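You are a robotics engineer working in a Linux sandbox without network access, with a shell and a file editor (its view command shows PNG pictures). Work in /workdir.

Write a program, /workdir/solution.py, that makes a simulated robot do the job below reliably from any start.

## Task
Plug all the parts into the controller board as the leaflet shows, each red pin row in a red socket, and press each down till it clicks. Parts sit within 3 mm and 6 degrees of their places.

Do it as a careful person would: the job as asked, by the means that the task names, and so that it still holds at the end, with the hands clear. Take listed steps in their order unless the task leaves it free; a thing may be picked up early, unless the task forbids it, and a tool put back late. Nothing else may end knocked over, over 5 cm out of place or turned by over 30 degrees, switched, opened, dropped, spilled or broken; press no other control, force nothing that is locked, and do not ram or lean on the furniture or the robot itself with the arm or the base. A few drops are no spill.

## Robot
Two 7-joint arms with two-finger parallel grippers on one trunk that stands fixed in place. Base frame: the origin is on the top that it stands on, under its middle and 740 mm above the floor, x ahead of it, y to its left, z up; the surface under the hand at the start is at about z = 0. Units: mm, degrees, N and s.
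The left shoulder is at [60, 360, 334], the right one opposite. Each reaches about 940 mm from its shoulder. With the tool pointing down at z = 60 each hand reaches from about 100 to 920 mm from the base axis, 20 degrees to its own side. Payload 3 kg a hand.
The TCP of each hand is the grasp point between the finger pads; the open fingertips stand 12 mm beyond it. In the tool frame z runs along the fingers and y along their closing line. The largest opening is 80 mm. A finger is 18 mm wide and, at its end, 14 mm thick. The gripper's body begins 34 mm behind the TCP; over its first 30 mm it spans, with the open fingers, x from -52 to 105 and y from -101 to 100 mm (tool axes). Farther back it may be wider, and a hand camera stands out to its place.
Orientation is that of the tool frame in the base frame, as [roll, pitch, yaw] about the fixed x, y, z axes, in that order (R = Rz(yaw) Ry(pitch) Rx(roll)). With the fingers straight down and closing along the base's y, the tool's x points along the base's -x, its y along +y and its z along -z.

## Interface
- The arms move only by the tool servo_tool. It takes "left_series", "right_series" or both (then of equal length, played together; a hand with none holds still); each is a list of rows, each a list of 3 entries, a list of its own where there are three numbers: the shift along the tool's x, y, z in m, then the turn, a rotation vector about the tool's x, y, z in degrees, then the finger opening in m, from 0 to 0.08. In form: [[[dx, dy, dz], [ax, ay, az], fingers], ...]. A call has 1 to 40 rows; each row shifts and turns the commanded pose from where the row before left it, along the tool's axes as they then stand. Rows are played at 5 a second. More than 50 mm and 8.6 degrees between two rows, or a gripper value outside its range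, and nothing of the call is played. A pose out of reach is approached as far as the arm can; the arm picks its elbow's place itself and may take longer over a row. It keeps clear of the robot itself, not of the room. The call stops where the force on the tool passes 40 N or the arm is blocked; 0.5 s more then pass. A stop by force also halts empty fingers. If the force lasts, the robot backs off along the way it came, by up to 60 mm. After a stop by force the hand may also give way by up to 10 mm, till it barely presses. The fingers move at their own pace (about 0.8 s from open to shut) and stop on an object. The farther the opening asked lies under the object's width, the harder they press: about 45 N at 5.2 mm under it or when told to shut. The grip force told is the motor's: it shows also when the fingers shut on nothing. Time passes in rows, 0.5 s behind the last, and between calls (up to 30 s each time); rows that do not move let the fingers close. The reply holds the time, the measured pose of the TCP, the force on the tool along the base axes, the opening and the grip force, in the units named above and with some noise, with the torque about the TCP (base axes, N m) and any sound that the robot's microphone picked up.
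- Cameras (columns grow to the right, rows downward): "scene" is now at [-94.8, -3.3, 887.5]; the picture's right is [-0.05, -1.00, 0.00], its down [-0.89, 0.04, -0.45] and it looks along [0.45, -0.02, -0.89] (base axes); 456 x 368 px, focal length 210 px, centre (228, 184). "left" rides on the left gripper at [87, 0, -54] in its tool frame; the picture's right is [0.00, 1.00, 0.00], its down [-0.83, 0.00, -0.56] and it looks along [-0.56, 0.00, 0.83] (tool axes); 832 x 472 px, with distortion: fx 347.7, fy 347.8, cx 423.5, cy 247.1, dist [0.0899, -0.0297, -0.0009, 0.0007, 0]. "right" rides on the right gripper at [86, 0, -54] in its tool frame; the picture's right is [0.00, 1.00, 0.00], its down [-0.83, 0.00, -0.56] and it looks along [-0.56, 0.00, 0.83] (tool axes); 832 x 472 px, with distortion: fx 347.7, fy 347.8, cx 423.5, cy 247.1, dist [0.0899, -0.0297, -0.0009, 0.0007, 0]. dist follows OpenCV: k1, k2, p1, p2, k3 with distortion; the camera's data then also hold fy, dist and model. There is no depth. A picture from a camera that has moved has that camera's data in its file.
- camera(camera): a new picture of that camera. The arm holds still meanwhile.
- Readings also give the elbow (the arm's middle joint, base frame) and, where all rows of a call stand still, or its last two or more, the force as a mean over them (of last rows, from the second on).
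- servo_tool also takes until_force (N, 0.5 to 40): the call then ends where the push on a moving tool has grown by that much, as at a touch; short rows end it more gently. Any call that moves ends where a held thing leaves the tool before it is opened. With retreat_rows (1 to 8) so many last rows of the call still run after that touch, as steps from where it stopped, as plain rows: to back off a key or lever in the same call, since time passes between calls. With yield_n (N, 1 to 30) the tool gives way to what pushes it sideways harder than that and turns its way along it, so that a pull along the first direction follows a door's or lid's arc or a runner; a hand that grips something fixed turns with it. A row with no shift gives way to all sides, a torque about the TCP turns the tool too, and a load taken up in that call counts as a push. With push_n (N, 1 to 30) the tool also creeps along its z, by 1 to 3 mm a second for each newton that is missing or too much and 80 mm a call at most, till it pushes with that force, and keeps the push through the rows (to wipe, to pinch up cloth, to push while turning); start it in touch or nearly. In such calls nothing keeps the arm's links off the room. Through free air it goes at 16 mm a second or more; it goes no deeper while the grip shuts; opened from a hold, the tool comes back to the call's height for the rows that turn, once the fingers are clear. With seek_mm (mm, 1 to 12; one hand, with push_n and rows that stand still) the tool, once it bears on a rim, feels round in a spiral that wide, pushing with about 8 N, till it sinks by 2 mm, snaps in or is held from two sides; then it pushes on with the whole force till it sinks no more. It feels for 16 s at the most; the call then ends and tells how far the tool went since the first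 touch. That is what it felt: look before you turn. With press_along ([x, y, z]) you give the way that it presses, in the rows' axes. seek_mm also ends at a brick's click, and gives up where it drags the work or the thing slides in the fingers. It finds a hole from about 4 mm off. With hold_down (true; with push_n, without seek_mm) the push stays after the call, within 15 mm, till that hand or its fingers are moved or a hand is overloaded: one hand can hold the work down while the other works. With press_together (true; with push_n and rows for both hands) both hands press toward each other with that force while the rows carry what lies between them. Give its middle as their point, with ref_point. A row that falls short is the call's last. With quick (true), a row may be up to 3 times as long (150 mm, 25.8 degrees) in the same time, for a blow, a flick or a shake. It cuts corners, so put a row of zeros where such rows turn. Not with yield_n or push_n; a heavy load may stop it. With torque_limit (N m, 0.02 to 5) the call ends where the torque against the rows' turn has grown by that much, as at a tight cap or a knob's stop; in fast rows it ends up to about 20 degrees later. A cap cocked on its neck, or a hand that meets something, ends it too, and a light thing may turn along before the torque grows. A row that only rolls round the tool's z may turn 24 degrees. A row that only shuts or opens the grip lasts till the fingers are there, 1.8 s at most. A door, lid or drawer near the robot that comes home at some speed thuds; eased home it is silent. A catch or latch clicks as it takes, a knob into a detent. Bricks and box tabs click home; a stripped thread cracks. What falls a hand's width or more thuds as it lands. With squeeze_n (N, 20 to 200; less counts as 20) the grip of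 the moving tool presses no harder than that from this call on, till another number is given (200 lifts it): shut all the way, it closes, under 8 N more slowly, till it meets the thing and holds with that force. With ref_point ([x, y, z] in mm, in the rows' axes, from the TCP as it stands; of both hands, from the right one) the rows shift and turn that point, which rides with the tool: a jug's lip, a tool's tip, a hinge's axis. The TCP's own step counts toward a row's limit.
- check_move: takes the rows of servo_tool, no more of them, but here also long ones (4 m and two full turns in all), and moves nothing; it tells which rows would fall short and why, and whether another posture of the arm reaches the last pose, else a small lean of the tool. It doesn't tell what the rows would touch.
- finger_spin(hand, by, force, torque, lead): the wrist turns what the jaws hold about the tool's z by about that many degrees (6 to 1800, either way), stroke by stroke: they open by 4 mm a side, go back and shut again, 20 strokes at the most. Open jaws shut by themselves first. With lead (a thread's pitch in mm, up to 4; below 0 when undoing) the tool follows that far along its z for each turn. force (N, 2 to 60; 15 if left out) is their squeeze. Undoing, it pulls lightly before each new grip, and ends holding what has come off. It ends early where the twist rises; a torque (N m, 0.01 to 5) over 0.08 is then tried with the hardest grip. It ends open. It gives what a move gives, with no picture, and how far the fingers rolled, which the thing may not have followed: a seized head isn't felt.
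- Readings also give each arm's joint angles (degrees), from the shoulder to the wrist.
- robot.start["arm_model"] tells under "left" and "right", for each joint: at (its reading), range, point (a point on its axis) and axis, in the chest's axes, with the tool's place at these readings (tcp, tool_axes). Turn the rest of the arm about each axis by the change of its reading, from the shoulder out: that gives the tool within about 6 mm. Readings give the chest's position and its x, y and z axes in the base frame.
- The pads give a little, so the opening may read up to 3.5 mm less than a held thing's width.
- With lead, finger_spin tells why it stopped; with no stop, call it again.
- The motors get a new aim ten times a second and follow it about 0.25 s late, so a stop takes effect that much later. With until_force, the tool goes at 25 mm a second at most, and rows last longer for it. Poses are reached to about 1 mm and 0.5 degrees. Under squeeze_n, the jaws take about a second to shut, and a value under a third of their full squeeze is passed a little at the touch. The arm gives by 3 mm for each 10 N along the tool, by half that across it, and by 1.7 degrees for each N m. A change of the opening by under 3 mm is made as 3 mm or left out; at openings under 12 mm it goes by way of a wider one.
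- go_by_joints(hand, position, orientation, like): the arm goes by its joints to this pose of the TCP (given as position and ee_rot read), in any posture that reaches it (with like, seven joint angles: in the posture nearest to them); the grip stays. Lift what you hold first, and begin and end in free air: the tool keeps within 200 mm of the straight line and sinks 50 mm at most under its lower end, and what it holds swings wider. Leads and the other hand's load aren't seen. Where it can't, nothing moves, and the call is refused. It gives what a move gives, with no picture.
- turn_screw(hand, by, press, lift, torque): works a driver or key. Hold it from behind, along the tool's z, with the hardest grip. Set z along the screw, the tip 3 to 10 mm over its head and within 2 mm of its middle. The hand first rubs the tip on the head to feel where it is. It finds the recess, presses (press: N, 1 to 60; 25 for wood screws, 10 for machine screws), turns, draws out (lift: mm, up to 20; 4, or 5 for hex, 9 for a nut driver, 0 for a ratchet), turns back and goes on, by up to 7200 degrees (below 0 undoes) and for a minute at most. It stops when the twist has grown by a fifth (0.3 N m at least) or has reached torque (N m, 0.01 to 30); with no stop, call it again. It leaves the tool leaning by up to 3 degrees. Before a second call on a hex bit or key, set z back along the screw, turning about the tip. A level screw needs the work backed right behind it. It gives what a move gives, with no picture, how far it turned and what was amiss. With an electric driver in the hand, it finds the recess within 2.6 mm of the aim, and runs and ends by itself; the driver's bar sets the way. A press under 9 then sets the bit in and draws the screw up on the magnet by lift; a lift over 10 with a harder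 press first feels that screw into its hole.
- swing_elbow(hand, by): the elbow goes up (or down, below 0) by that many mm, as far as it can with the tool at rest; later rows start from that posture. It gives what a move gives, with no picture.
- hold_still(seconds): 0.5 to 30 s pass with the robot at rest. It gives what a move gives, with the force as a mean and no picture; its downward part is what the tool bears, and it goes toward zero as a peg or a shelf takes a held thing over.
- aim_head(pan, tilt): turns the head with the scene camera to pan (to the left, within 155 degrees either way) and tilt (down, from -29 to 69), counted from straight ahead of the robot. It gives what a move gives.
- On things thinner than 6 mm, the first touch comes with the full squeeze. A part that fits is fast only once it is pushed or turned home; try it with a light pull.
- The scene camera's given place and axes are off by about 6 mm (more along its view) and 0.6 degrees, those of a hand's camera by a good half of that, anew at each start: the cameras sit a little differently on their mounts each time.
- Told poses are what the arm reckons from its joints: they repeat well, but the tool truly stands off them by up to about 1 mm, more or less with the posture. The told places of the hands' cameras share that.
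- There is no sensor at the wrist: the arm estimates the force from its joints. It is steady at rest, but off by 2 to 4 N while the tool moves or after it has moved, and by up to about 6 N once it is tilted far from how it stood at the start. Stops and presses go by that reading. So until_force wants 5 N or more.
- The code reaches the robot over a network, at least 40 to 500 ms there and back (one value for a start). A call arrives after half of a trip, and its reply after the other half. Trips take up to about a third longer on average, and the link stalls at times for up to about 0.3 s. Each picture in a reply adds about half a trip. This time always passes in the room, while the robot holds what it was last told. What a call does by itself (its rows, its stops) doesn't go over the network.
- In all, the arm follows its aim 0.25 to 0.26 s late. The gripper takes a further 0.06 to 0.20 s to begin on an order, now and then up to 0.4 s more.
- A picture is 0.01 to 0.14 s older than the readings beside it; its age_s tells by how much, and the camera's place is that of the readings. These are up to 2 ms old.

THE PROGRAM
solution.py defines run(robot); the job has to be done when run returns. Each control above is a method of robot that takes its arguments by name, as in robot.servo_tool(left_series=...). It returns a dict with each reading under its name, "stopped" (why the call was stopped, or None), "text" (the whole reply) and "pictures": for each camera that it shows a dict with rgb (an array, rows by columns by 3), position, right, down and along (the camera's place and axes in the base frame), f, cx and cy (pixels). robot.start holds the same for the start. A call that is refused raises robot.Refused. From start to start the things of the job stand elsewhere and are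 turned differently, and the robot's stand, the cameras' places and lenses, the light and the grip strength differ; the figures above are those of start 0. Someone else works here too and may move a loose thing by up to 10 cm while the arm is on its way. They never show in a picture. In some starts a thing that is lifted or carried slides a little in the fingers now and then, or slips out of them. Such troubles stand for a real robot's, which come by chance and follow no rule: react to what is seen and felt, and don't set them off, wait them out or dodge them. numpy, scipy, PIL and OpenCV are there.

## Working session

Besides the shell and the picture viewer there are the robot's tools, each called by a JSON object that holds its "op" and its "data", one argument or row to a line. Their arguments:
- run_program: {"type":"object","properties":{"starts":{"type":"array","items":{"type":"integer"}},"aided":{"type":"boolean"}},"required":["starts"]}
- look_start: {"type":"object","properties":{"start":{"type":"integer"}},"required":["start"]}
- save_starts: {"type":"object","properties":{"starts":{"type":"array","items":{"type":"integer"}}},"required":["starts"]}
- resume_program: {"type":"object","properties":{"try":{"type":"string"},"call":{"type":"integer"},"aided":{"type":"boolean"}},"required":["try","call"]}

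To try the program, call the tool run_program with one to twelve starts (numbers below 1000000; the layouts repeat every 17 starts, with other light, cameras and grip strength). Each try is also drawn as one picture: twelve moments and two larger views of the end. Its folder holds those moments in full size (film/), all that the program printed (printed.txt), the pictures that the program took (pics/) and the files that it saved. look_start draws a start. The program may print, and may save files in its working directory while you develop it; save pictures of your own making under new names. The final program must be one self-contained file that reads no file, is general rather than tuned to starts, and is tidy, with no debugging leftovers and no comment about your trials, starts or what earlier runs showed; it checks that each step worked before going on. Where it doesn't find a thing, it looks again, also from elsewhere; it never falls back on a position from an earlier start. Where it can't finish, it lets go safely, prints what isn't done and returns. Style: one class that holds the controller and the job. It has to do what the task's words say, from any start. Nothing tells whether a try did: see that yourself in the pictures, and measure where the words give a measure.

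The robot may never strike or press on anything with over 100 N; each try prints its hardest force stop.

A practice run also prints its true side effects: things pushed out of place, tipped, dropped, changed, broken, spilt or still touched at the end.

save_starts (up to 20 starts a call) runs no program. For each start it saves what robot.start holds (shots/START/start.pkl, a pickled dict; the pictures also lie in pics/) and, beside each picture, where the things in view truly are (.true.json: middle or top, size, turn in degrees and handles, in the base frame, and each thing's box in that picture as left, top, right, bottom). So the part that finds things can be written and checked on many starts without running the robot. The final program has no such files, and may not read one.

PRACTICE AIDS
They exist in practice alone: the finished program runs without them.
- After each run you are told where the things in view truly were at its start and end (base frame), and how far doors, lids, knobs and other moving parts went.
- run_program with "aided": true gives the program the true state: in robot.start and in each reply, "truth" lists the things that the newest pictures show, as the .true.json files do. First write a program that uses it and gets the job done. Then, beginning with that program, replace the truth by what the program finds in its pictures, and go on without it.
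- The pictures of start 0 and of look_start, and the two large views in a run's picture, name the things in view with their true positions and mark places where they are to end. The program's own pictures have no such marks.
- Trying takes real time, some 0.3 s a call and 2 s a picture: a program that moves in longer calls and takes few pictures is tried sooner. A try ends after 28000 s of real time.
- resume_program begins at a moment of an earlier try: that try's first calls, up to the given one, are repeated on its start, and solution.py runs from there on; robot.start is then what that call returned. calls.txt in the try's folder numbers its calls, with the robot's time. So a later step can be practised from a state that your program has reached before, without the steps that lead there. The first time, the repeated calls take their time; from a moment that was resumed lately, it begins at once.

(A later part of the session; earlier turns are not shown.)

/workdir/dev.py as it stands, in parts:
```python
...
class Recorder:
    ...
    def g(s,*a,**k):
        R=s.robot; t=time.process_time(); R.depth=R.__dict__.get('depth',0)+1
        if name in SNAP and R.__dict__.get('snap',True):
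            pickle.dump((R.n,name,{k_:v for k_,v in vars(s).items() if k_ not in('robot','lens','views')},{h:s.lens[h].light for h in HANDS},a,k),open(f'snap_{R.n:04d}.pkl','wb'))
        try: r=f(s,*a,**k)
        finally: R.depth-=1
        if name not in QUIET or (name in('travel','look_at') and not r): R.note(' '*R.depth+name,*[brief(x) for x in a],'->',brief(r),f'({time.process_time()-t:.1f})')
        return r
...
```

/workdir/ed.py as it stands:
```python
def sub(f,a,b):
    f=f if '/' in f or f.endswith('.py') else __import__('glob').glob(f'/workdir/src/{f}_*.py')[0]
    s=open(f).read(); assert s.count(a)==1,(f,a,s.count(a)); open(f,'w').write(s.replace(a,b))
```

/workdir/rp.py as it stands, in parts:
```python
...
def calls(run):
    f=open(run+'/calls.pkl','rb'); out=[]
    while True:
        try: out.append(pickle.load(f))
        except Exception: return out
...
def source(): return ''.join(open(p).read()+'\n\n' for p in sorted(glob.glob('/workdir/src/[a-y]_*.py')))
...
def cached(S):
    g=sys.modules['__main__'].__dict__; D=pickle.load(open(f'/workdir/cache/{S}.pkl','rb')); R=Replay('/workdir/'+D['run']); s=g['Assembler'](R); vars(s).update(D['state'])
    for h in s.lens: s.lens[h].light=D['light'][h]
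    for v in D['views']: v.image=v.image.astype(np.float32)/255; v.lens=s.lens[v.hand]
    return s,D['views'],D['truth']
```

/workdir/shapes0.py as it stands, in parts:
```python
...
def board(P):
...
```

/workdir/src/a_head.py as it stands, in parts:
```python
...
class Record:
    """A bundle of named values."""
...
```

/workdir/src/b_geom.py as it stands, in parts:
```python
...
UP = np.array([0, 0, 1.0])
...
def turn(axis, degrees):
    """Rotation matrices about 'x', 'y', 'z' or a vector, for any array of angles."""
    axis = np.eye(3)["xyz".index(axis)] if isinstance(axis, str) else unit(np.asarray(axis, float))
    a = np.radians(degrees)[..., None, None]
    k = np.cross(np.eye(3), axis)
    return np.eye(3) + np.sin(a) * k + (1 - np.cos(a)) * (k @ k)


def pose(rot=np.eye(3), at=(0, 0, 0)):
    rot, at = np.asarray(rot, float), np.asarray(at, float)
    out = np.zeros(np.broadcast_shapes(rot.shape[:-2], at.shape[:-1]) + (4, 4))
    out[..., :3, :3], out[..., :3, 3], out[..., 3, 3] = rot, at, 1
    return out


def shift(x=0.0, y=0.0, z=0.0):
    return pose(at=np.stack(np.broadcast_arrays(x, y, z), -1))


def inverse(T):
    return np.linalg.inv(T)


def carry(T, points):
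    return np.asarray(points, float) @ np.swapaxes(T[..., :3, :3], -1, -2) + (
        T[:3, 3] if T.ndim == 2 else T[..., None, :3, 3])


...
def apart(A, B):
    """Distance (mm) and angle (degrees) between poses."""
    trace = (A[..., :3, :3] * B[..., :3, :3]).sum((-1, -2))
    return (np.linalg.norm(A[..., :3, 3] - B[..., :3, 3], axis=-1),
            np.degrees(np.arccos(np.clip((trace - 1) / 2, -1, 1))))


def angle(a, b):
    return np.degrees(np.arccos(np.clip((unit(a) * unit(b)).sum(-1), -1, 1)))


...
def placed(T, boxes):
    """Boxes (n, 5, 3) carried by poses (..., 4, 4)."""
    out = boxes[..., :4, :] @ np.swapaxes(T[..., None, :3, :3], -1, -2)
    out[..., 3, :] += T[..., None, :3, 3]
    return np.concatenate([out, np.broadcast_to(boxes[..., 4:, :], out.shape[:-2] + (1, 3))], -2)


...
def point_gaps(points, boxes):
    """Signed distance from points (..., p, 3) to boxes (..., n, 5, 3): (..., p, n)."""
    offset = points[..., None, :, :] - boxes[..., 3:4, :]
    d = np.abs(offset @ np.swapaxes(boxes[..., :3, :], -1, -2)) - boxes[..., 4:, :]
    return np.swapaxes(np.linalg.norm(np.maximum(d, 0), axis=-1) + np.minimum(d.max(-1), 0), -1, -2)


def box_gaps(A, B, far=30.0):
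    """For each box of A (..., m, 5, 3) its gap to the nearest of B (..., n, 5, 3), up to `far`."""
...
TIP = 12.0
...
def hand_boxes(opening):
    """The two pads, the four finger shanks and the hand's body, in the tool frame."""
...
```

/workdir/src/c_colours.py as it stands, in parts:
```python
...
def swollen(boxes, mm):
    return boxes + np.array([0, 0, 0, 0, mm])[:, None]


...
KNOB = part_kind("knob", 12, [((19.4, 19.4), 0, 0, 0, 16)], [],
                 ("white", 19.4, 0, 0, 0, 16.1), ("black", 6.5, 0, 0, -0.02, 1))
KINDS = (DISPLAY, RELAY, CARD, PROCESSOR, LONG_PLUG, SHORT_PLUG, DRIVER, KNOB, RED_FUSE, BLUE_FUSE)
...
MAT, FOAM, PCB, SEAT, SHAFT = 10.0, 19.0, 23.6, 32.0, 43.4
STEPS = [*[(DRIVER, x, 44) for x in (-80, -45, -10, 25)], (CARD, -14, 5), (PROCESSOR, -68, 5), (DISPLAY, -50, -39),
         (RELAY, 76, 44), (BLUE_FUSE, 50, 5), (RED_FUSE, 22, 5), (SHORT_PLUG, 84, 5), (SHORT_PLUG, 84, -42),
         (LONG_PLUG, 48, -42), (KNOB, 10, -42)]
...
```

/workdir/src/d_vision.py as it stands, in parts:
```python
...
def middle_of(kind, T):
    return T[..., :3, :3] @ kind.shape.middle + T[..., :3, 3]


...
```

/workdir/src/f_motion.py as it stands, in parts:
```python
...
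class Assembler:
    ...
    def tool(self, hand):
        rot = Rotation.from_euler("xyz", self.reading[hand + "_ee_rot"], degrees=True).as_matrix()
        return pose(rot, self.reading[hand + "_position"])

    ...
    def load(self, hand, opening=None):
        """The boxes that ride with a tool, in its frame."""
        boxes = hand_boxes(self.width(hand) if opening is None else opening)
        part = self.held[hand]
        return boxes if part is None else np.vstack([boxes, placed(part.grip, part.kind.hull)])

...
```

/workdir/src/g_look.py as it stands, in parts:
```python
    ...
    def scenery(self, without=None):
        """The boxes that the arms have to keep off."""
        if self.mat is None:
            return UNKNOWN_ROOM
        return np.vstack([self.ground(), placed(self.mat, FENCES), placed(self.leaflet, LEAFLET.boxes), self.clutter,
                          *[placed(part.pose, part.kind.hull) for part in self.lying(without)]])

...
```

```bash
cd /workdir && grep -c 'heard' runs/009_*/dbg.txt; grep -A12 'menu knob right' runs/009_start1/dbg.txt runs/009_start12/dbg.txt | grep -E 'seek|push' | sed -E 's/stop=.*(heard: [a-z]*).*/\1/; s/stop=.*//' | cut -c1-200; python3 - <<'E'
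from rp import *
C=calls('runs/012_start26'); print(C[3][0],C[3][2]['text']); print(C[3][2].keys())
E
```

```text
runs/009_start1/dbg.txt:2
runs/009_start12/dbg.txt:3
runs/009_start8/dbg.txt:2
runs/009_start9/dbg.txt:3
runs/009_start1/dbg.txt-  seek t=175.0 d=[-1.9 -0.2  1.4] F=[1.9, 0.6, 5.2] w=19.0 g=44.2 
runs/009_start1/dbg.txt-  push12 t=176.8 d=[-2.  -0.2  1.3] F=[0.7, -2.2, 12.0] w=19.0 g=44.1 
runs/009_start1/dbg.txt-  push20 t=178.6 d=[-2.  -0.2  1.2] F=[-0.7, -2.1, 19.5] w=19.0 g=44.1 
runs/009_start1/dbg.txt-  push30 t=180.3 d=[-2.1 -0.1  0.9] F=[-2.5, -5.7, 30.1] w=19.0 g=43.9 
runs/009_start12/dbg.txt-  seek t=340.6 d=[-3.3  1.4  8.1] F=[0.1, 2.0, 2.2] w=19.1 g=40.1 
runs/009_start12/dbg.txt-  push12 t=342.6 d=[-3.5  1.4  7.7] F=[-1.9, 0.3, 13.2] w=19.1 g=39.9 
runs/009_start12/dbg.txt-  push20 t=344.9 d=[-3.8  1.1  7. ] F=[-0.6, -1.5, 20.3] w=19.0 g=40.3 
runs/009_start12/dbg.txt-  push30 t=346.9 d=[-3.9  1.1  6.7] F=[-2.3, -2.3, 30.2] w=19.0 g=40.0 
go_by_joints time: 5.4
left_position: [369.7, 552.4, 349.8]
left_ee_rot: [179.9, 0.0, 180.0]
left_force: [-0.4, -0.4, -2.0]
left_torque: [0.1, -0.03, 0.08]
left_width: 80.0
left_grasp_force: 0.1
left_joint angles: [-33.6, -33.8, 1.6, 148.5, 0.9, 65.2, -32.7]
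left_elbow: [-28.1, 299.0, 642.8]
right_position: [381.0, -428.6, 377.5]
right_ee_rot: [-180.0, -0.3, 124.3]
right_force: [0.3, -2.0, 1.0]
right_torque: [0.27, 0.1, -0.03]
right_width: 80.0
right_grasp_force: 0.0
right_joint angles: [-12.3, -41.9, 0.2, 149.8, 0.3, 72.3, 43.4]
right_elbow: [-86.2, -328.0, 623.9]
chest position: [-0.0, -0.0, 334.2]
chest axes: [[1.0, -0.0002, 0.0], [0.0002, 1.0, 0.0], [0.0, 0.0, 1.0]]
head pan, tilt: [22.2, 67.3]
dict_keys(['stopped', 'text', 'time', 'left_position', 'left_ee_rot', 'left_force', 'left_torque', 'left_width', 'left_grasp_force', 'left_joint angles', 'left_elbow', 'right_position', 'right_ee_rot', 'right_force', 'right_torque', 'right_width', 'right_grasp_force', 'right_joint angles', 'right_elbow', 'chest position', 'chest axes', 'head pan, tilt', 'truth', 'pictures'])
```

```bash
cd /workdir
cat > src/e_grips.py <<'E'
# ---------------------------------------------------------------------------------------------
# Choosing grips. Seven numbers make a grip: which pair of the part's faces, the angle of approach,
# the fingertips' place on the face, the air on each side of it, and two angles of skew.
# ---------------------------------------------------------------------------------------------
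HOPELESS = 11.0


def faces(kind):
    """The pairs of opposite faces that the fingers can close on, from either side."""
    if kind.faces is None:
        solid, found = kind.hull[:kind.solid], []
        spots = np.arange(80)[:, None] * [0.7548777, 0.5698403] % 1 * 2 - 1
        for axis in (0, 1, 2)[:2 + (kind is KNOB)]:
            half, across = solid[:, 4, axis], np.delete(np.eye(3), axis, 0)
            points = (solid[:, 3:4] + spots @ across * solid[:, 4:]).reshape(-1, 3)
            for k in np.nonzero((half < 35) & [(np.abs(half[:k] - half[k]) > 0.6).all() for k in range(len(half))])[0]:
                areas = 4 * solid[:, 4].prod(1) / half * (np.abs(half - half[k]) < 0.6)
                wider = np.array([placed(shift(z=1000 * (h < half[k] + 0.6)), b[None])[0] for h, b in zip(half, solid)])
                for y in (np.eye(3)[axis], -np.eye(3)[axis]):
                    frame = pose(np.stack([np.cross(y, -across[1]), y, -across[1]], -1), solid[k, 3])
                    found.append((frame, 2 * half[k], np.abs(across @ solid[k, 4]), points,
                                  np.repeat(areas / len(spots), len(spots)), wider))
        kind.faces = [np.array(column) for column in zip(*found)]
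    return kind.faces


def crowding(gaps):
    """What it costs to leave only such gaps (mm)."""
    return 2 * np.logaddexp(0, (1.5 - gaps) / 0.35) + 0.8 * np.exp(-np.maximum(gaps, 0) / 3)


def swept(width, opening):
    """The room that a hand takes as it comes in open and then shuts."""
    coming = hand_boxes(opening)
    return np.concatenate([coming[..., :6, :, :], placed(shift(z=-17), coming[..., :2, :, :]),
                           hand_boxes(width)[..., :4, :, :], swollen(coming[..., 6:, :, :], 1)], -3)


def grips_of(kind, numbers):
    """Grips (n, 7) as poses of the tool in the part's frame, with a cost for how poorly they hold."""
    frame, width, _, points, areas, wider = (column[numbers[:, 0].astype(int)] for column in faces(kind))
    _, lean, across, along, air, skew_x, skew_z = numbers.T
    reach = shift(across, 0, along) @ pose(turn("y", lean)) @ shift(z=-TIP)
    grips = Record(tool=frame @ reach, coming=frame @ pose(turn("x", skew_x) @ turn("z", skew_z)) @ reach,
                   width=width, opening=np.clip(width + 2 * air, 15, 80))
    x, _, z = np.moveaxis(carry(inverse(grips.tool), points), -1, 0)
    touch = areas * np.clip((np.minimum(9 - np.abs(x), 8.75 - np.abs(z - 3.25)) - 0.6) / 1.6, 0, 1) + 1e-5
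    mean = lambda values: (values * touch).sum(1) / touch.sum(1)
    grips.touch = np.einsum("np,npk->nk", touch, points) / touch.sum(1, keepdims=True)
    span = mean(x * x + z * z) - mean(x) ** 2 - mean(z) ** 2
    grips.boxes = swept(width, grips.opening)
    grips.cost = 7 / touch.sum(1) + 5 / (span + 0.1) + (skew_x ** 2 + skew_z ** 2) / 220 + (air / 16) ** 2
    grips.cost += crowding(box_gaps(placed(grips.tool, grips.boxes[:, 8:10]), wider, 6).min(1))
    grips.cost += crowding(box_gaps(placed(grips.coming, np.delete(grips.boxes, np.s_[8:12], 1)), kind.hull, 6).min(1) - 1)
    return grips


def hindrance(tools, grips, cost, obstacles):
    """A cost plus that of the obstacles round the tools; the fingertips may come close to what is under them."""
    hopeful = cost + grips.cost < 2 * HOPELESS
    boxes = placed(shift(z=1.3) @ tools[hopeful], grips.boxes[hopeful])
    cost[hopeful] += crowding(box_gaps(boxes, obstacles, 7).min(-1))
    return cost


def picking(T, obstacles):
    """The cost of grips for lifting a part that lies at T."""
    def cost(grips):
        tools = T @ grips.coming
        return hindrance(tools, grips, (angle(tools[:, :3, 2], -UP) / 38) ** 4, obstacles)
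    return cost


def seating(seats, obstacles):
    """The cost of grips for pressing a part into the best of its seats."""
    def cost(grips):
        lever = np.linalg.norm(grips.touch[:, :2], axis=1)
        strain = (angle(grips.tool[:, :3, 2], -UP) / 22) ** 2 + (lever / 6) ** 2
        return np.min([hindrance(seat @ grips.tool, grips, strain.copy(), obstacles) for seat in seats], 0)
    return cost


def passing(first, second):
    """The cost of having both grips on a part at once."""
    return crowding(box_gaps(placed(first.tool, first.boxes), placed(second.tool, second.boxes), 8).min(-1) - 0.8)


def plan_grips(kind, demands, random, held=None):
    """Chains of grips, each passed on to the next and each judged by its list of costs; the best come first."""
    def own_cost(numbers, costs):
        grips = grips_of(kind, numbers)
        return grips, grips.cost + sum(cost(grips) for cost in costs)

    def chain_cost(chains):
        grips, costs = zip(*(own_cost(chains[:, k], costs) for k, costs in enumerate(demands)))
        links = [held] * (held is not None) + list(grips)
        return sum(costs) + sum(passing(a, b) for a, b in zip(links, links[1:]))

    columns, count = [], 1200
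    for costs in demands:
        face = random.integers(len(faces(kind)[0]), size=count)
        place = random.uniform(-1, 1, (count, 2)) * np.minimum(faces(kind)[2][face] + 4, (14, 99))
        numbers = np.column_stack([face, random.uniform(-180, 180, count), place, random.uniform(3, 6, count),
                                   random.normal(0, 16, (count, 2)) * (random.random((count, 1)) < 0.25)])
        cost = own_cost(numbers, costs)[1]
        if cost.min() > 2 * HOPELESS:
            return []
        columns.append(random.choice(numbers[np.argsort(cost)[:np.clip((cost < 12).sum(), 25, 250)]], count))
    chains = np.stack(columns, 1)
    chains = chains[np.argsort(chain_cost(chains))]
    styles = np.unique(np.round(chains[..., :2] / [1, 60]).reshape(count, -1), axis=0, return_index=True)[1]
    chains = chains[np.sort(styles)[:16]]
    for k in range(9):
        steps = random.normal(size=(len(chains), 20) + chains.shape[1:]) * [0, 12, 2.5, 2.5, 1.5, 6, 6] * 0.8 ** k
        trials = chains[:, None] + steps * (random.random(steps.shape) < 0.7 / len(demands) ** 0.5)
        trials[:, 0], trials[:, 1::2, :, 5:] = chains, chains[:, None, :, 5:] * 0.7
        costs = chain_cost(trials.reshape((-1,) + chains.shape[1:])).reshape(trials.shape[:2])
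        order = np.argsort(costs.min(1))[:18 - k]
        chains, costs = trials[order, costs.argmin(1)[order]], costs.min(1)[order]
    single = lambda grips, k: Record(**{name: values[k] for name, values in vars(grips).items()})
    return [Record(cost=cost, grips=[single(grips_of(kind, chain), k) for k in range(len(chain))])
            for chain, cost in zip(chains, costs) if cost < HOPELESS]
E
python3 - <<'E'
from ed import sub
sub('c','rests=None, grips=None,','rests=None, faces=None,')
E
(export OMP_NUM_THREADS=1 OPENBLAS_NUM_THREADS=1; time python3 t6.py) > t6.out 2>&1; cat t6.out
```

```text
18: 14 parts, clutter 39, 42s, missing []
19: 14 parts, clutter 35, 58s, missing []
  19 relay [ 470 -203   19] d[ 0.5  1.3 -1.5] tilt 68/68 dyaw -56 L0 m2.7 sp0.2 mg0
20: 14 parts, clutter 40, 56s, missing []
21: 14 parts, clutter 45, 51s, missing []
  21 relay [415 -50  28] d[ 0.1 -1.   1.1] tilt 0/0 dyaw -90 L1 m2.0 sp0.0 mg0
  21 short ter [ 351 -230    7] d[-51.8 183.5  16.3] tilt 5/90 dyaw -17 L0 m2.2 sp0.5 mg0
  21 stepper d [467 403  11] d[-0.8 -0.4 -2.7] tilt 148/134 dyaw 1 L0 m0.9 sp0.2 mg136
  21 long term [299 -53  22] d[-133.6 -136.2   -6. ] tilt 90/0 dyaw 3 L1 m1.3 sp0.0 mg0
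22: 14 parts, clutter 40, 59s, missing []
23: 14 parts, clutter 45, 50s, missing []
  23 short ter [ 314 -360    7] d[-0.7  0.3  3. ] tilt 180/90 dyaw 1 L1 m1.5 sp0.1 mg0
24: 14 parts, clutter 38, 51s, missing []
  24 short ter [ 354 -274   10] d[ 0.2 -0.6 -2.1] tilt 90/59 dyaw -9 L1 m2.2 sp0.2 mg0
25: 14 parts, clutter 46, 46s, missing []
26: 14 parts, clutter 47, 50s, missing []
  26 stepper d [191 461   9] d[-2.8 -0.5 -2.2] tilt 105/109 dyaw -14 L0 m0.2 sp0.3 mg221
  26 short ter [ 375 -180    7] d[-0.2  0.1  3.5] tilt 180/90 dyaw -4 L1 m1.9 sp0.4 mg0
27: 14 parts, clutter 41, 49s, missing []
  27 short ter [ 293 -281    7] d[-44.4 130.2  15.4] tilt 0/90 dyaw 87 L1 m2.1 sp0.9 mg0
  27 long term [ 249 -153   22] d[-135.4  -84.9   -7. ] tilt 90/0 dyaw 59 L1 m1.5 sp0.0 mg0
28: 14 parts, clutter 40, 56s, missing []
  28 card read [ 464 -350   11] d[ 1.3 -1.3 -0.2] tilt 31/26 dyaw -18 L0 m0.9 sp0.5 mg199
29: 14 parts, clutter 38, 46s, missing []
30: 14 parts, clutter 42, 43s, missing []
31: 14 parts, clutter 44, 51s, missing []
32: 14 parts, clutter 41, 51s, missing []
  32 relay [ 481 -102   13] d[-4.2 -2.   2.7] tilt 180/90 dyaw 1 L1 m2.5 sp0.3 mg0
  32 card read [ 459 -256   11] d[-0.6 -1.6  1.2] tilt 30/26 dyaw -87 L0 m0.6 sp0.6 mg4
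33: 14 parts, clutter 38, 38s, missing []
34: 14 parts, clutter 46, 50s, missing []
  34 stepper d [411 295  24] d[0.5 0.3 1.2] tilt 15/0 dyaw -2 L0 m0.2 sp0.0 mg277
  34 card read [ 467 -239   11] d[ 2.7 -0.3 -2.6] tilt 38/26 dyaw -41 L0 m0.6 sp0.8 mg94

real	7m29.322s
user	13m39.325s
sys	0m22.553s
```

```bash
cd /workdir && python3 - <<'E'
import pickle,numpy as np
for S in (21,27):
    L,truth=pickle.load(open(f'cache/{S}_offers.pkl','rb'))
    for l,k,p,f,m in L:
        if 'plug' in k: print(S,l,k[:5],p.round(),m.round(),f"m{f['mean']:.1f} sp{f['spill']:.1f} e{f['edges']:.0f} sh{f['share']:.2f} sc{f['score']/60:.0f} tilt {np.degrees(np.arccos(f['pose'][2,2])):.0f}")
E
```

```text
21 22 long  [ 160. -191.    8.] [ 165. -189.   16.] m1.3 sp0.0 e10 sh0.28 sc10 tilt 90
21 22 long  [ 352. -231.    8.] [ 351. -231.   -3.] m2.0 sp0.1 e12 sh0.36 sc13 tilt 94
21 22 short [ 160. -191.    8.] [ 162. -191.    8.] m2.1 sp0.0 e24 sh0.76 sc13 tilt 90
21 22 short [ 352. -231.    8.] [ 351. -230.    7.] m1.8 sp0.0 e30 sh0.76 sc13 tilt 90
21 22 short [300. -51.  27.] [299. -46.  23.] m2.2 sp0.5 e25 sh0.60 sc13 tilt 5
21 14 long  [ 160. -191.    8.] [ 165. -189.   16.] m1.3 sp0.0 e10 sh0.28 sc10 tilt 90
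21 14 long  [300. -65.  27.] [300. -53.  23.] m1.2 sp0.0 e25 sh0.76 sc6 tilt 0
21 14 long  [244. -59.  27.] [ 236. -105.   39.] m-3.0 sp0.0 e0 sh0.58 sc-0 tilt 99
21 9 long  [ 160. -191.    8.] [ 165. -189.   16.] m1.3 sp0.0 e10 sh0.28 sc10 tilt 90
21 9 long  [300. -65.  27.] [300. -53.  23.] m1.2 sp0.0 e25 sh0.76 sc6 tilt 0Traceback (most recent call last):
  File "<stdin>", line 5, in <module>
AttributeError: 'list' object has no attribute 'round'. Did you mean: 'count'?
```

```bash
cd /workdir && export OMP_NUM_THREADS=1 OPENBLAS_NUM_THREADS=1 && python3 - <<'E'
from ed import sub
sub('h','count(kind) + 1 + (least < 22)','count(kind) + 2')
sub('h','for least in (22, 14, 9):','for least, spill in ((22, 0.35), (14, 0.7), (9, 1.5)):')
sub('h','found.edges > least and found.mean > found.spill - 0.4','found.edges > least and found.spill < min(spill, found.mean + 0.4)')
sub('h',"                    LOG.append((least,kind,points[peak],tried[kind.name, peak]))\n",'')
E
cat > t18.py <<'E'
# grip planner on the stock poses
from rp import *
import multiprocessing as mp,time
exec(source()); np.set_printoptions(linewidth=200,suppress=True,precision=1)
KN={k.name:k for k in KINDS}
def desc(g): return f"[{'xyz'[np.abs(g.tool[:3,1]).argmax()]}{g.width:.0f}/{g.opening:.0f} a{angle(g.tool[:3,2],-UP):.0f} tip{np.round(carry(g.tool,(0,0,TIP)),0).astype(int)} sk{apart(g.tool,g.coming)[1]:.0f} c{g.cost:.1f}]"
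def one(S):
    s,V,truth=cached(S); D=pickle.load(open(f'cache/{S}_parts.pkl','rb')); s.clutter=D['clutter']; out=[]
    s.parts=[Record(kind=KN[n],pose=T,step=None) for n,T in D['parts']]
    for step in STEPS:
        kind,x,y=step; part=[p for p in s.parts if p.kind is kind and p.step is None][0]; t0=time.time()
        near=lambda c:(lambda B:B[point_gaps(c[None],B)[0]<130])(s.scenery(part))
        seats=s.board@shift(x,y,SEAT)@kind.twins[:1 if kind is KNOB else 2]
        pick=picking(part.pose,near(part.pose[:3,3])); put=seating(seats,near(seats[0,:3,3]))
        for dem in ([[pick,put]],[[pick],[put]],[[pick],[],[put]],[[pick]]):
            C=plan_grips(kind,dem,s.random)
            if C and C[0].cost<8: break
        out.append((len(dem) if dem[-1][-1] is put else 0,C[0].cost if C else 99,f"{S} {kind.name[:7]} tilt {angle(part.pose[:3,2],UP):.0f} z{middle_of(kind,part.pose)[2]:.0f} {time.time()-t0:.1f}s "+(f"{C[0].cost:.1f} n{len(C)} "+' '.join(desc(g) for g in C[0].grips) if C else 'NONE')))
        part.step=step; part.pose=seats[0]
    return out
with mp.Pool(2) as p: R=sum(p.map(one,[int(a) for a in sys.argv[1:]] or range(18,35),1),[])
open('t18.log','w').write('\n'.join(r[2] for r in R))
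print('\n'.join(r[2] for r in R if len(R)<30 or r[0] not in(1,2) or r[1]>6))
E
time python3 t18.py 18 19
```

```text
18 stepper tilt 105 z7 0.8s 2.8 n10 [y20/31 a90 tip[-6  0 -5] sk0 c1.2] [x9/19 a1 tip[ 0 -1 11] sk1 c1.0]
18 stepper tilt 105 z17 0.8s 5.2 n10 [y20/37 a100 tip[ 3  0 -1] sk4 c3.2] [x9/19 a10 tip[ 0  4 12] sk1 c1.2]
18 stepper tilt 69 z10 0.8s 3.9 n10 [y20/30 a72 tip[ 1  0 -4] sk2 c1.7] [y12/21 a7 tip[-2  0 12] sk1 c1.4]
18 stepper tilt 1 z23 0.5s 1.1 n9 [x9/19 a0 tip[ 0  0 10] sk0 c0.9]
18 card re tilt 72 z11 1.2s 6.2 n4 [x26/35 a81 tip[ 0  5 -3] sk0 c2.2] [x26/34 a2 tip[ 0 -9  1] sk2 c1.4]
18 process tilt 1 z19 0.4s 4.1 n7 [y18/24 a2 tip[4 0 2] sk0 c2.2]
18 display tilt 1 z21 0.4s 1.3 n7 [x66/76 a1 tip[0 1 8] sk2 c1.1]
18 relay tilt 0 z28 0.9s 0.7 n10 [x26/38 a0 tip[0 0 9] sk0 c0.6]
18 blue fu tilt 87 z12 3.5s 2.3 n4 [y18/34 a87 tip[1 0 2] sk1 c1.5]
18 red fus tilt 87 z2 0.3s NONE
18 short t tilt 90 z7 1.7s 3.4 n10 [x15/26 a86 tip[ 0 -3 -6] sk0 c1.5] [x15/26 a3 tip[ 0 -1  9] sk0 c1.0]
18 short t tilt 90 z6 1.7s 3.7 n10 [x15/32 a92 tip[0 4 6] sk1 c1.4] [x15/26 a2 tip[  0 -10   1] sk1 c1.1]
18 long te tilt 1 z23 0.7s 0.8 n4 [y13/25 a1 tip[0 0 6] sk0 c0.7]
18 knob tilt 1 z27 0.6s 0.9 n6 [y19/30 a0 tip[0 0 7] sk1 c0.7]
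19 stepper tilt 1 z24 0.5s 1.1 n10 [x9/19 a1 tip[0 1 9] sk0 c0.9]
19 stepper tilt 1 z25 0.5s 1.1 n10 [x9/19 a1 tip[0 0 9] sk0 c0.9]
19 stepper tilt 109 z9 0.8s 3.1 n10 [x15/29 a111 tip[ 0  0 -2] sk2 c1.4] [x9/20 a3 tip[ 0  2 13] sk0 c1.1]
19 stepper tilt 0 z24 0.5s 1.1 n10 [x9/19 a0 tip[ 0 -1 10] sk0 c0.9]
19 card re tilt 72 z12 1.2s 5.6 n6 [x26/40 a95 tip[ 0 -6  5] sk0 c2.4] [x26/35 a1 tip[0 7 2] sk2 c1.6]
19 process tilt 1 z20 0.4s 3.3 n6 [y18/25 a0 tip[-1  0  2] sk0 c1.6]
19 display tilt 1 z22 0.4s 1.3 n6 [y26/35 a1 tip[-3  0  8] sk0 c1.1]
19 relay tilt 68 z17 0.6s 4.0 n3 [x26/38 a29 tip[ 0 -4 16] sk3 c0.7]
19 blue fu tilt 86 z14 3.7s 1.3 n4 [y18/30 a86 tip[1 0 6] sk0 c1.0]
19 red fus tilt 0 z22 1.1s 1.2 n9 [x4/15 a1 tip[0 0 6] sk0 c0.7]
19 short t tilt 90 z7 1.8s 3.7 n10 [x15/24 a94 tip[0 3 9] sk0 c1.2] [x15/26 a3 tip[  0 -10   2] sk2 c1.2]
19 short t tilt 90 z17 1.8s 4.8 n6 [x15/31 a91 tip[0 4 8] sk4 c2.0] [x15/24 a5 tip[ 0 -8  2] sk2 c1.1]
19 long te tilt 0 z23 0.8s 0.8 n4 [y13/25 a0 tip[0 0 6] sk0 c0.7]
19 knob tilt 0 z27 0.5s 0.8 n6 [y19/30 a0 tip[0 0 6] sk0 c0.7]
real	0m15.401s
user	0m28.425s
sys	0m1.101s
```

```bash
cd /workdir && export OMP_NUM_THREADS=1 OPENBLAS_NUM_THREADS=1 && python3 - <<'E'
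from ed import sub
sub('e','''    span = mean(x * x + z * z) - mean(x) ** 2 - mean(z) ** 2
''','''    grips.wobble = 1 / (mean(x * x + z * z) - mean(x) ** 2 - mean(z) ** 2 + 0.3)
''')
sub('e','7 / touch.sum(1) + 5 / (span + 0.1) +','8 / touch.sum(1) + 1.5 * grips.wobble +')
sub('e','+ (lever / 6) ** 2','+ (lever / 6) ** 2 + 4 * grips.wobble')
sub('e','''def hindrance(tools, grips, cost, obstacles):
    """A cost plus that of the obstacles round the tools; the fingertips may come close to what is under them."""''','''def hindrance(tools, grips, cost, obstacles):
    """A cost plus that of the obstacles round the tools. Callers raise these a little, as floors may be close."""''')
sub('e','placed(shift(z=1.3) @ tools[hopeful]','placed(tools[hopeful]')
sub('e','tools = T @ grips.coming','tools = shift(z=2) @ T @ grips.coming')
sub('e','for seat in seats], 0)','for seat in shift(z=1.6) @ seats], 0)')
sub('e','columns, count = [], 1200','columns, count = [], 3000')
sub('e','''        if cost.min() > 2 * HOPELESS:
            return []
        columns.append(random.choice(numbers[np.argsort(cost)[:np.clip((cost < 12).sum(), 25, 250)]], count))
    chains = np.stack(columns, 1)
''','''        if cost.min() > 4 * HOPELESS:
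            return []
        columns.append(random.choice(numbers[np.argsort(cost)[:np.clip((cost < 14).sum(), 60, 400)]], count))
    chains = np.stack(columns, 1)[:1000 * (len(demands) + (held is not None))]
''')
sub('e','.reshape(count, -1), axis=0','.reshape(len(chains), -1), axis=0')
sub('e','''[:16]]
    for k in range(9):''','''[:40]]
    for k in range(12):''')
sub('e','* 0.8 ** k','* 0.84 ** k')
sub('e','[:18 - k]','[:max(36 - 4 * k, 10)]')
E
time python3 t18.py; grep -c . t18.log
```

```text
18 red fus tilt 87 z2 8.2s 4.3 n1 [y18/31 a79 tip[-1  0  6] sk20 c4.0]
19 blue fu tilt 86 z14 8.2s 1.1 n4 [y18/32 a87 tip[2 0 6] sk0 c0.7]
20 card re tilt 0 z7 4.8s 6.5 n9 [y24/34 a6 tip[0 0 1] sk1 c0.8] [x26/41 a178 tip[ 0 13  7] sk1 c1.1] [x26/35 a1 tip[ 0 -9  1] sk0 c1.3]
21 long te tilt 90 z16 0.8s 7.5 n3 [y13/25 a41 tip[ 5  0 10] sk1 c0.7]
22 blue fu tilt 87 z11 7.9s NONE
23 blue fu tilt 87 z13 4.3s 7.9 n4 [y18/28 a69 tip[-2  0 -4] sk2 c2.7] [y18/30 a15 tip[3 0 8] sk2 c1.8]
23 red fus tilt 87 z13 8.0s 5.7 n2 [y18/28 a88 tip[ 2  0 17] sk1 c1.9] [x4/16 a174 tip[ 0 -8  3] sk1 c1.0] [x4/16 a6 tip[0 0 9] sk1 c0.8]
24 blue fu tilt 87 z4 7.0s 3.5 n1 [y18/34 a104 tip[ 0  0 13] sk20 c3.1]
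24 red fus tilt 87 z3 8.6s 2.2 n2 [y18/28 a63 tip[-1  0  3] sk1 c1.3]
24 short t tilt 90 z8 3.2s 6.2 n10 [y13/24 a104 tip[-7  0  7] sk11 c3.1] [y13/21 a6 tip[7 0 5] sk1 c0.8]
25 blue fu tilt 87 z13 7.9s 2.0 n4 [y18/31 a85 tip[ 2  0 10] sk7 c1.1]
25 red fus tilt 87 z12 8.5s NONE
26 blue fu tilt 87 z3 3.7s 6.1 n10 [y18/30 a86 tip[ 1  0 -4] sk0 c2.0] [y18/27 a4 tip[4 0 9] sk0 c1.9]
26 red fus tilt 87 z13 9.7s 3.3 n4 [y18/33 a87 tip[ 2  0 -5] sk10 c2.5]
27 card re tilt 23 z8 5.0s 7.5 n8 [y24/38 a42 tip[6 0 4] sk0 c1.5] [x26/34 a154 tip[ 0 14  3] sk1 c1.3] [x26/36 a0 tip[  0 -11   1] sk1 c1.3]
27 red fus tilt 87 z2 8.9s 6.6 n7 [y18/31 a76 tip[ 1  0 10] sk1 c1.6] [x4/15 a122 tip[ 0  8 -2] sk2 c1.4] [x4/16 a3 tip[0 1 9] sk1 c0.8]
27 long te tilt 90 z15 0.9s 7.5 n3 [y13/25 a41 tip[5 0 9] sk0 c0.6]
28 blue fu tilt 87 z2 3.7s 7.3 n2 [y18/28 a87 tip[ 1  0 -4] sk9 c2.6] [y18/28 a1 tip[1 0 9] sk3 c1.8]
28 red fus tilt 87 z12 8.8s NONE
29 stepper tilt 115 z9 1.8s 6.2 n3 [y20/31 a126 tip[-3  0  3] sk20 c3.8] [y12/22 a4 tip[ 4  0 13] sk1 c1.1]
29 red fus tilt 87 z12 8.7s 3.1 n3 [y18/32 a113 tip[-2  0 14] sk3 c2.0]
30 red fus tilt 91 z12 8.6s 6.8 n10 [y18/28 a85 tip[ 1  0 10] sk1 c1.1] [x4/15 a130 tip[ 0  7 -2] sk0 c1.4] [y18/28 a7 tip[0 0 7] sk0 c1.3]
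31 blue fu tilt 87 z13 8.3s NONE
31 red fus tilt 87 z13 4.9s 8.0 n4 [y18/29 a66 tip[-2  0 -4] sk1 c2.4] [y18/28 a10 tip[5 0 9] sk2 c2.2]
32 blue fu tilt 87 z12 8.7s NONE
33 blue fu tilt 87 z2 8.6s 4.4 n3 [y18/29 a84 tip[ 1  0 -4] sk18 c3.6]
34 stepper tilt 106 z8 4.6s 2.2 n1 [y20/33 a75 tip[0 0 1] sk10 c1.5]
34 card re tilt 38 z8 5.6s 2.4 n7 [y24/32 a24 tip[4 0 3] sk10 c2.0]
34 blue fu tilt 87 z12 8.4s NONE
34 red fus tilt 87 z13 9.2s 5.4 n10 [y18/31 a89 tip[ 1  0 16] sk0 c1.8] [x4/19 a180 tip[ 0 -2  3] sk1 c0.9] [x4/15 a10 tip[ 0 -5  9] sk1 c0.9]
238
real	4m36.986s
user	8m6.040s
sys	0m28.985s
```

```bash
cd /workdir; ls; wc -l src/*.py dev.py rp.py mock.py
```

```text
base.py
bp.pkl
bp2.pkl
build.py
cache
cal.pkl
col.pkl
col.py
col2.py
dev.py
e1.py
e2.py
e3.py
e4.py
e5.py
ed.py
fb.log
fb.py
ff.py
fit.py
fp.pkl
fp.py
he.pkl
he.py
kin.py
m1.py
mkcache.py
mock
mock.py
mont.py
old_c.py
old_d.py
pics
pp.pkl
rp.py
runs
seed.pkl
seed.py
sh.py
shapes0.py
shots
solution.py
src
start0
t1.py
t10.py
t11.pkl
t11.py
t12.py
t13.py
t14.py
t15.py
t16.py
t17.py
t18.log
t18.py
t2.py
t3.log
t3.pkl
t3.py
t4.py
t5.py
t6.log
t6.out
t6.py
t7.py
t8.py
t9.py
util.py
v1.py
   22 src/a_head.py
  250 src/b_geom.py
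  194 src/c_colours.py
  394 src/d_vision.py
  122 src/e_grips.py
  208 src/f_motion.py
  156 src/g_look.py
   72 src/h_stock.py
   47 dev.py
   58 rp.py
  117 mock.py
 1640 total
```

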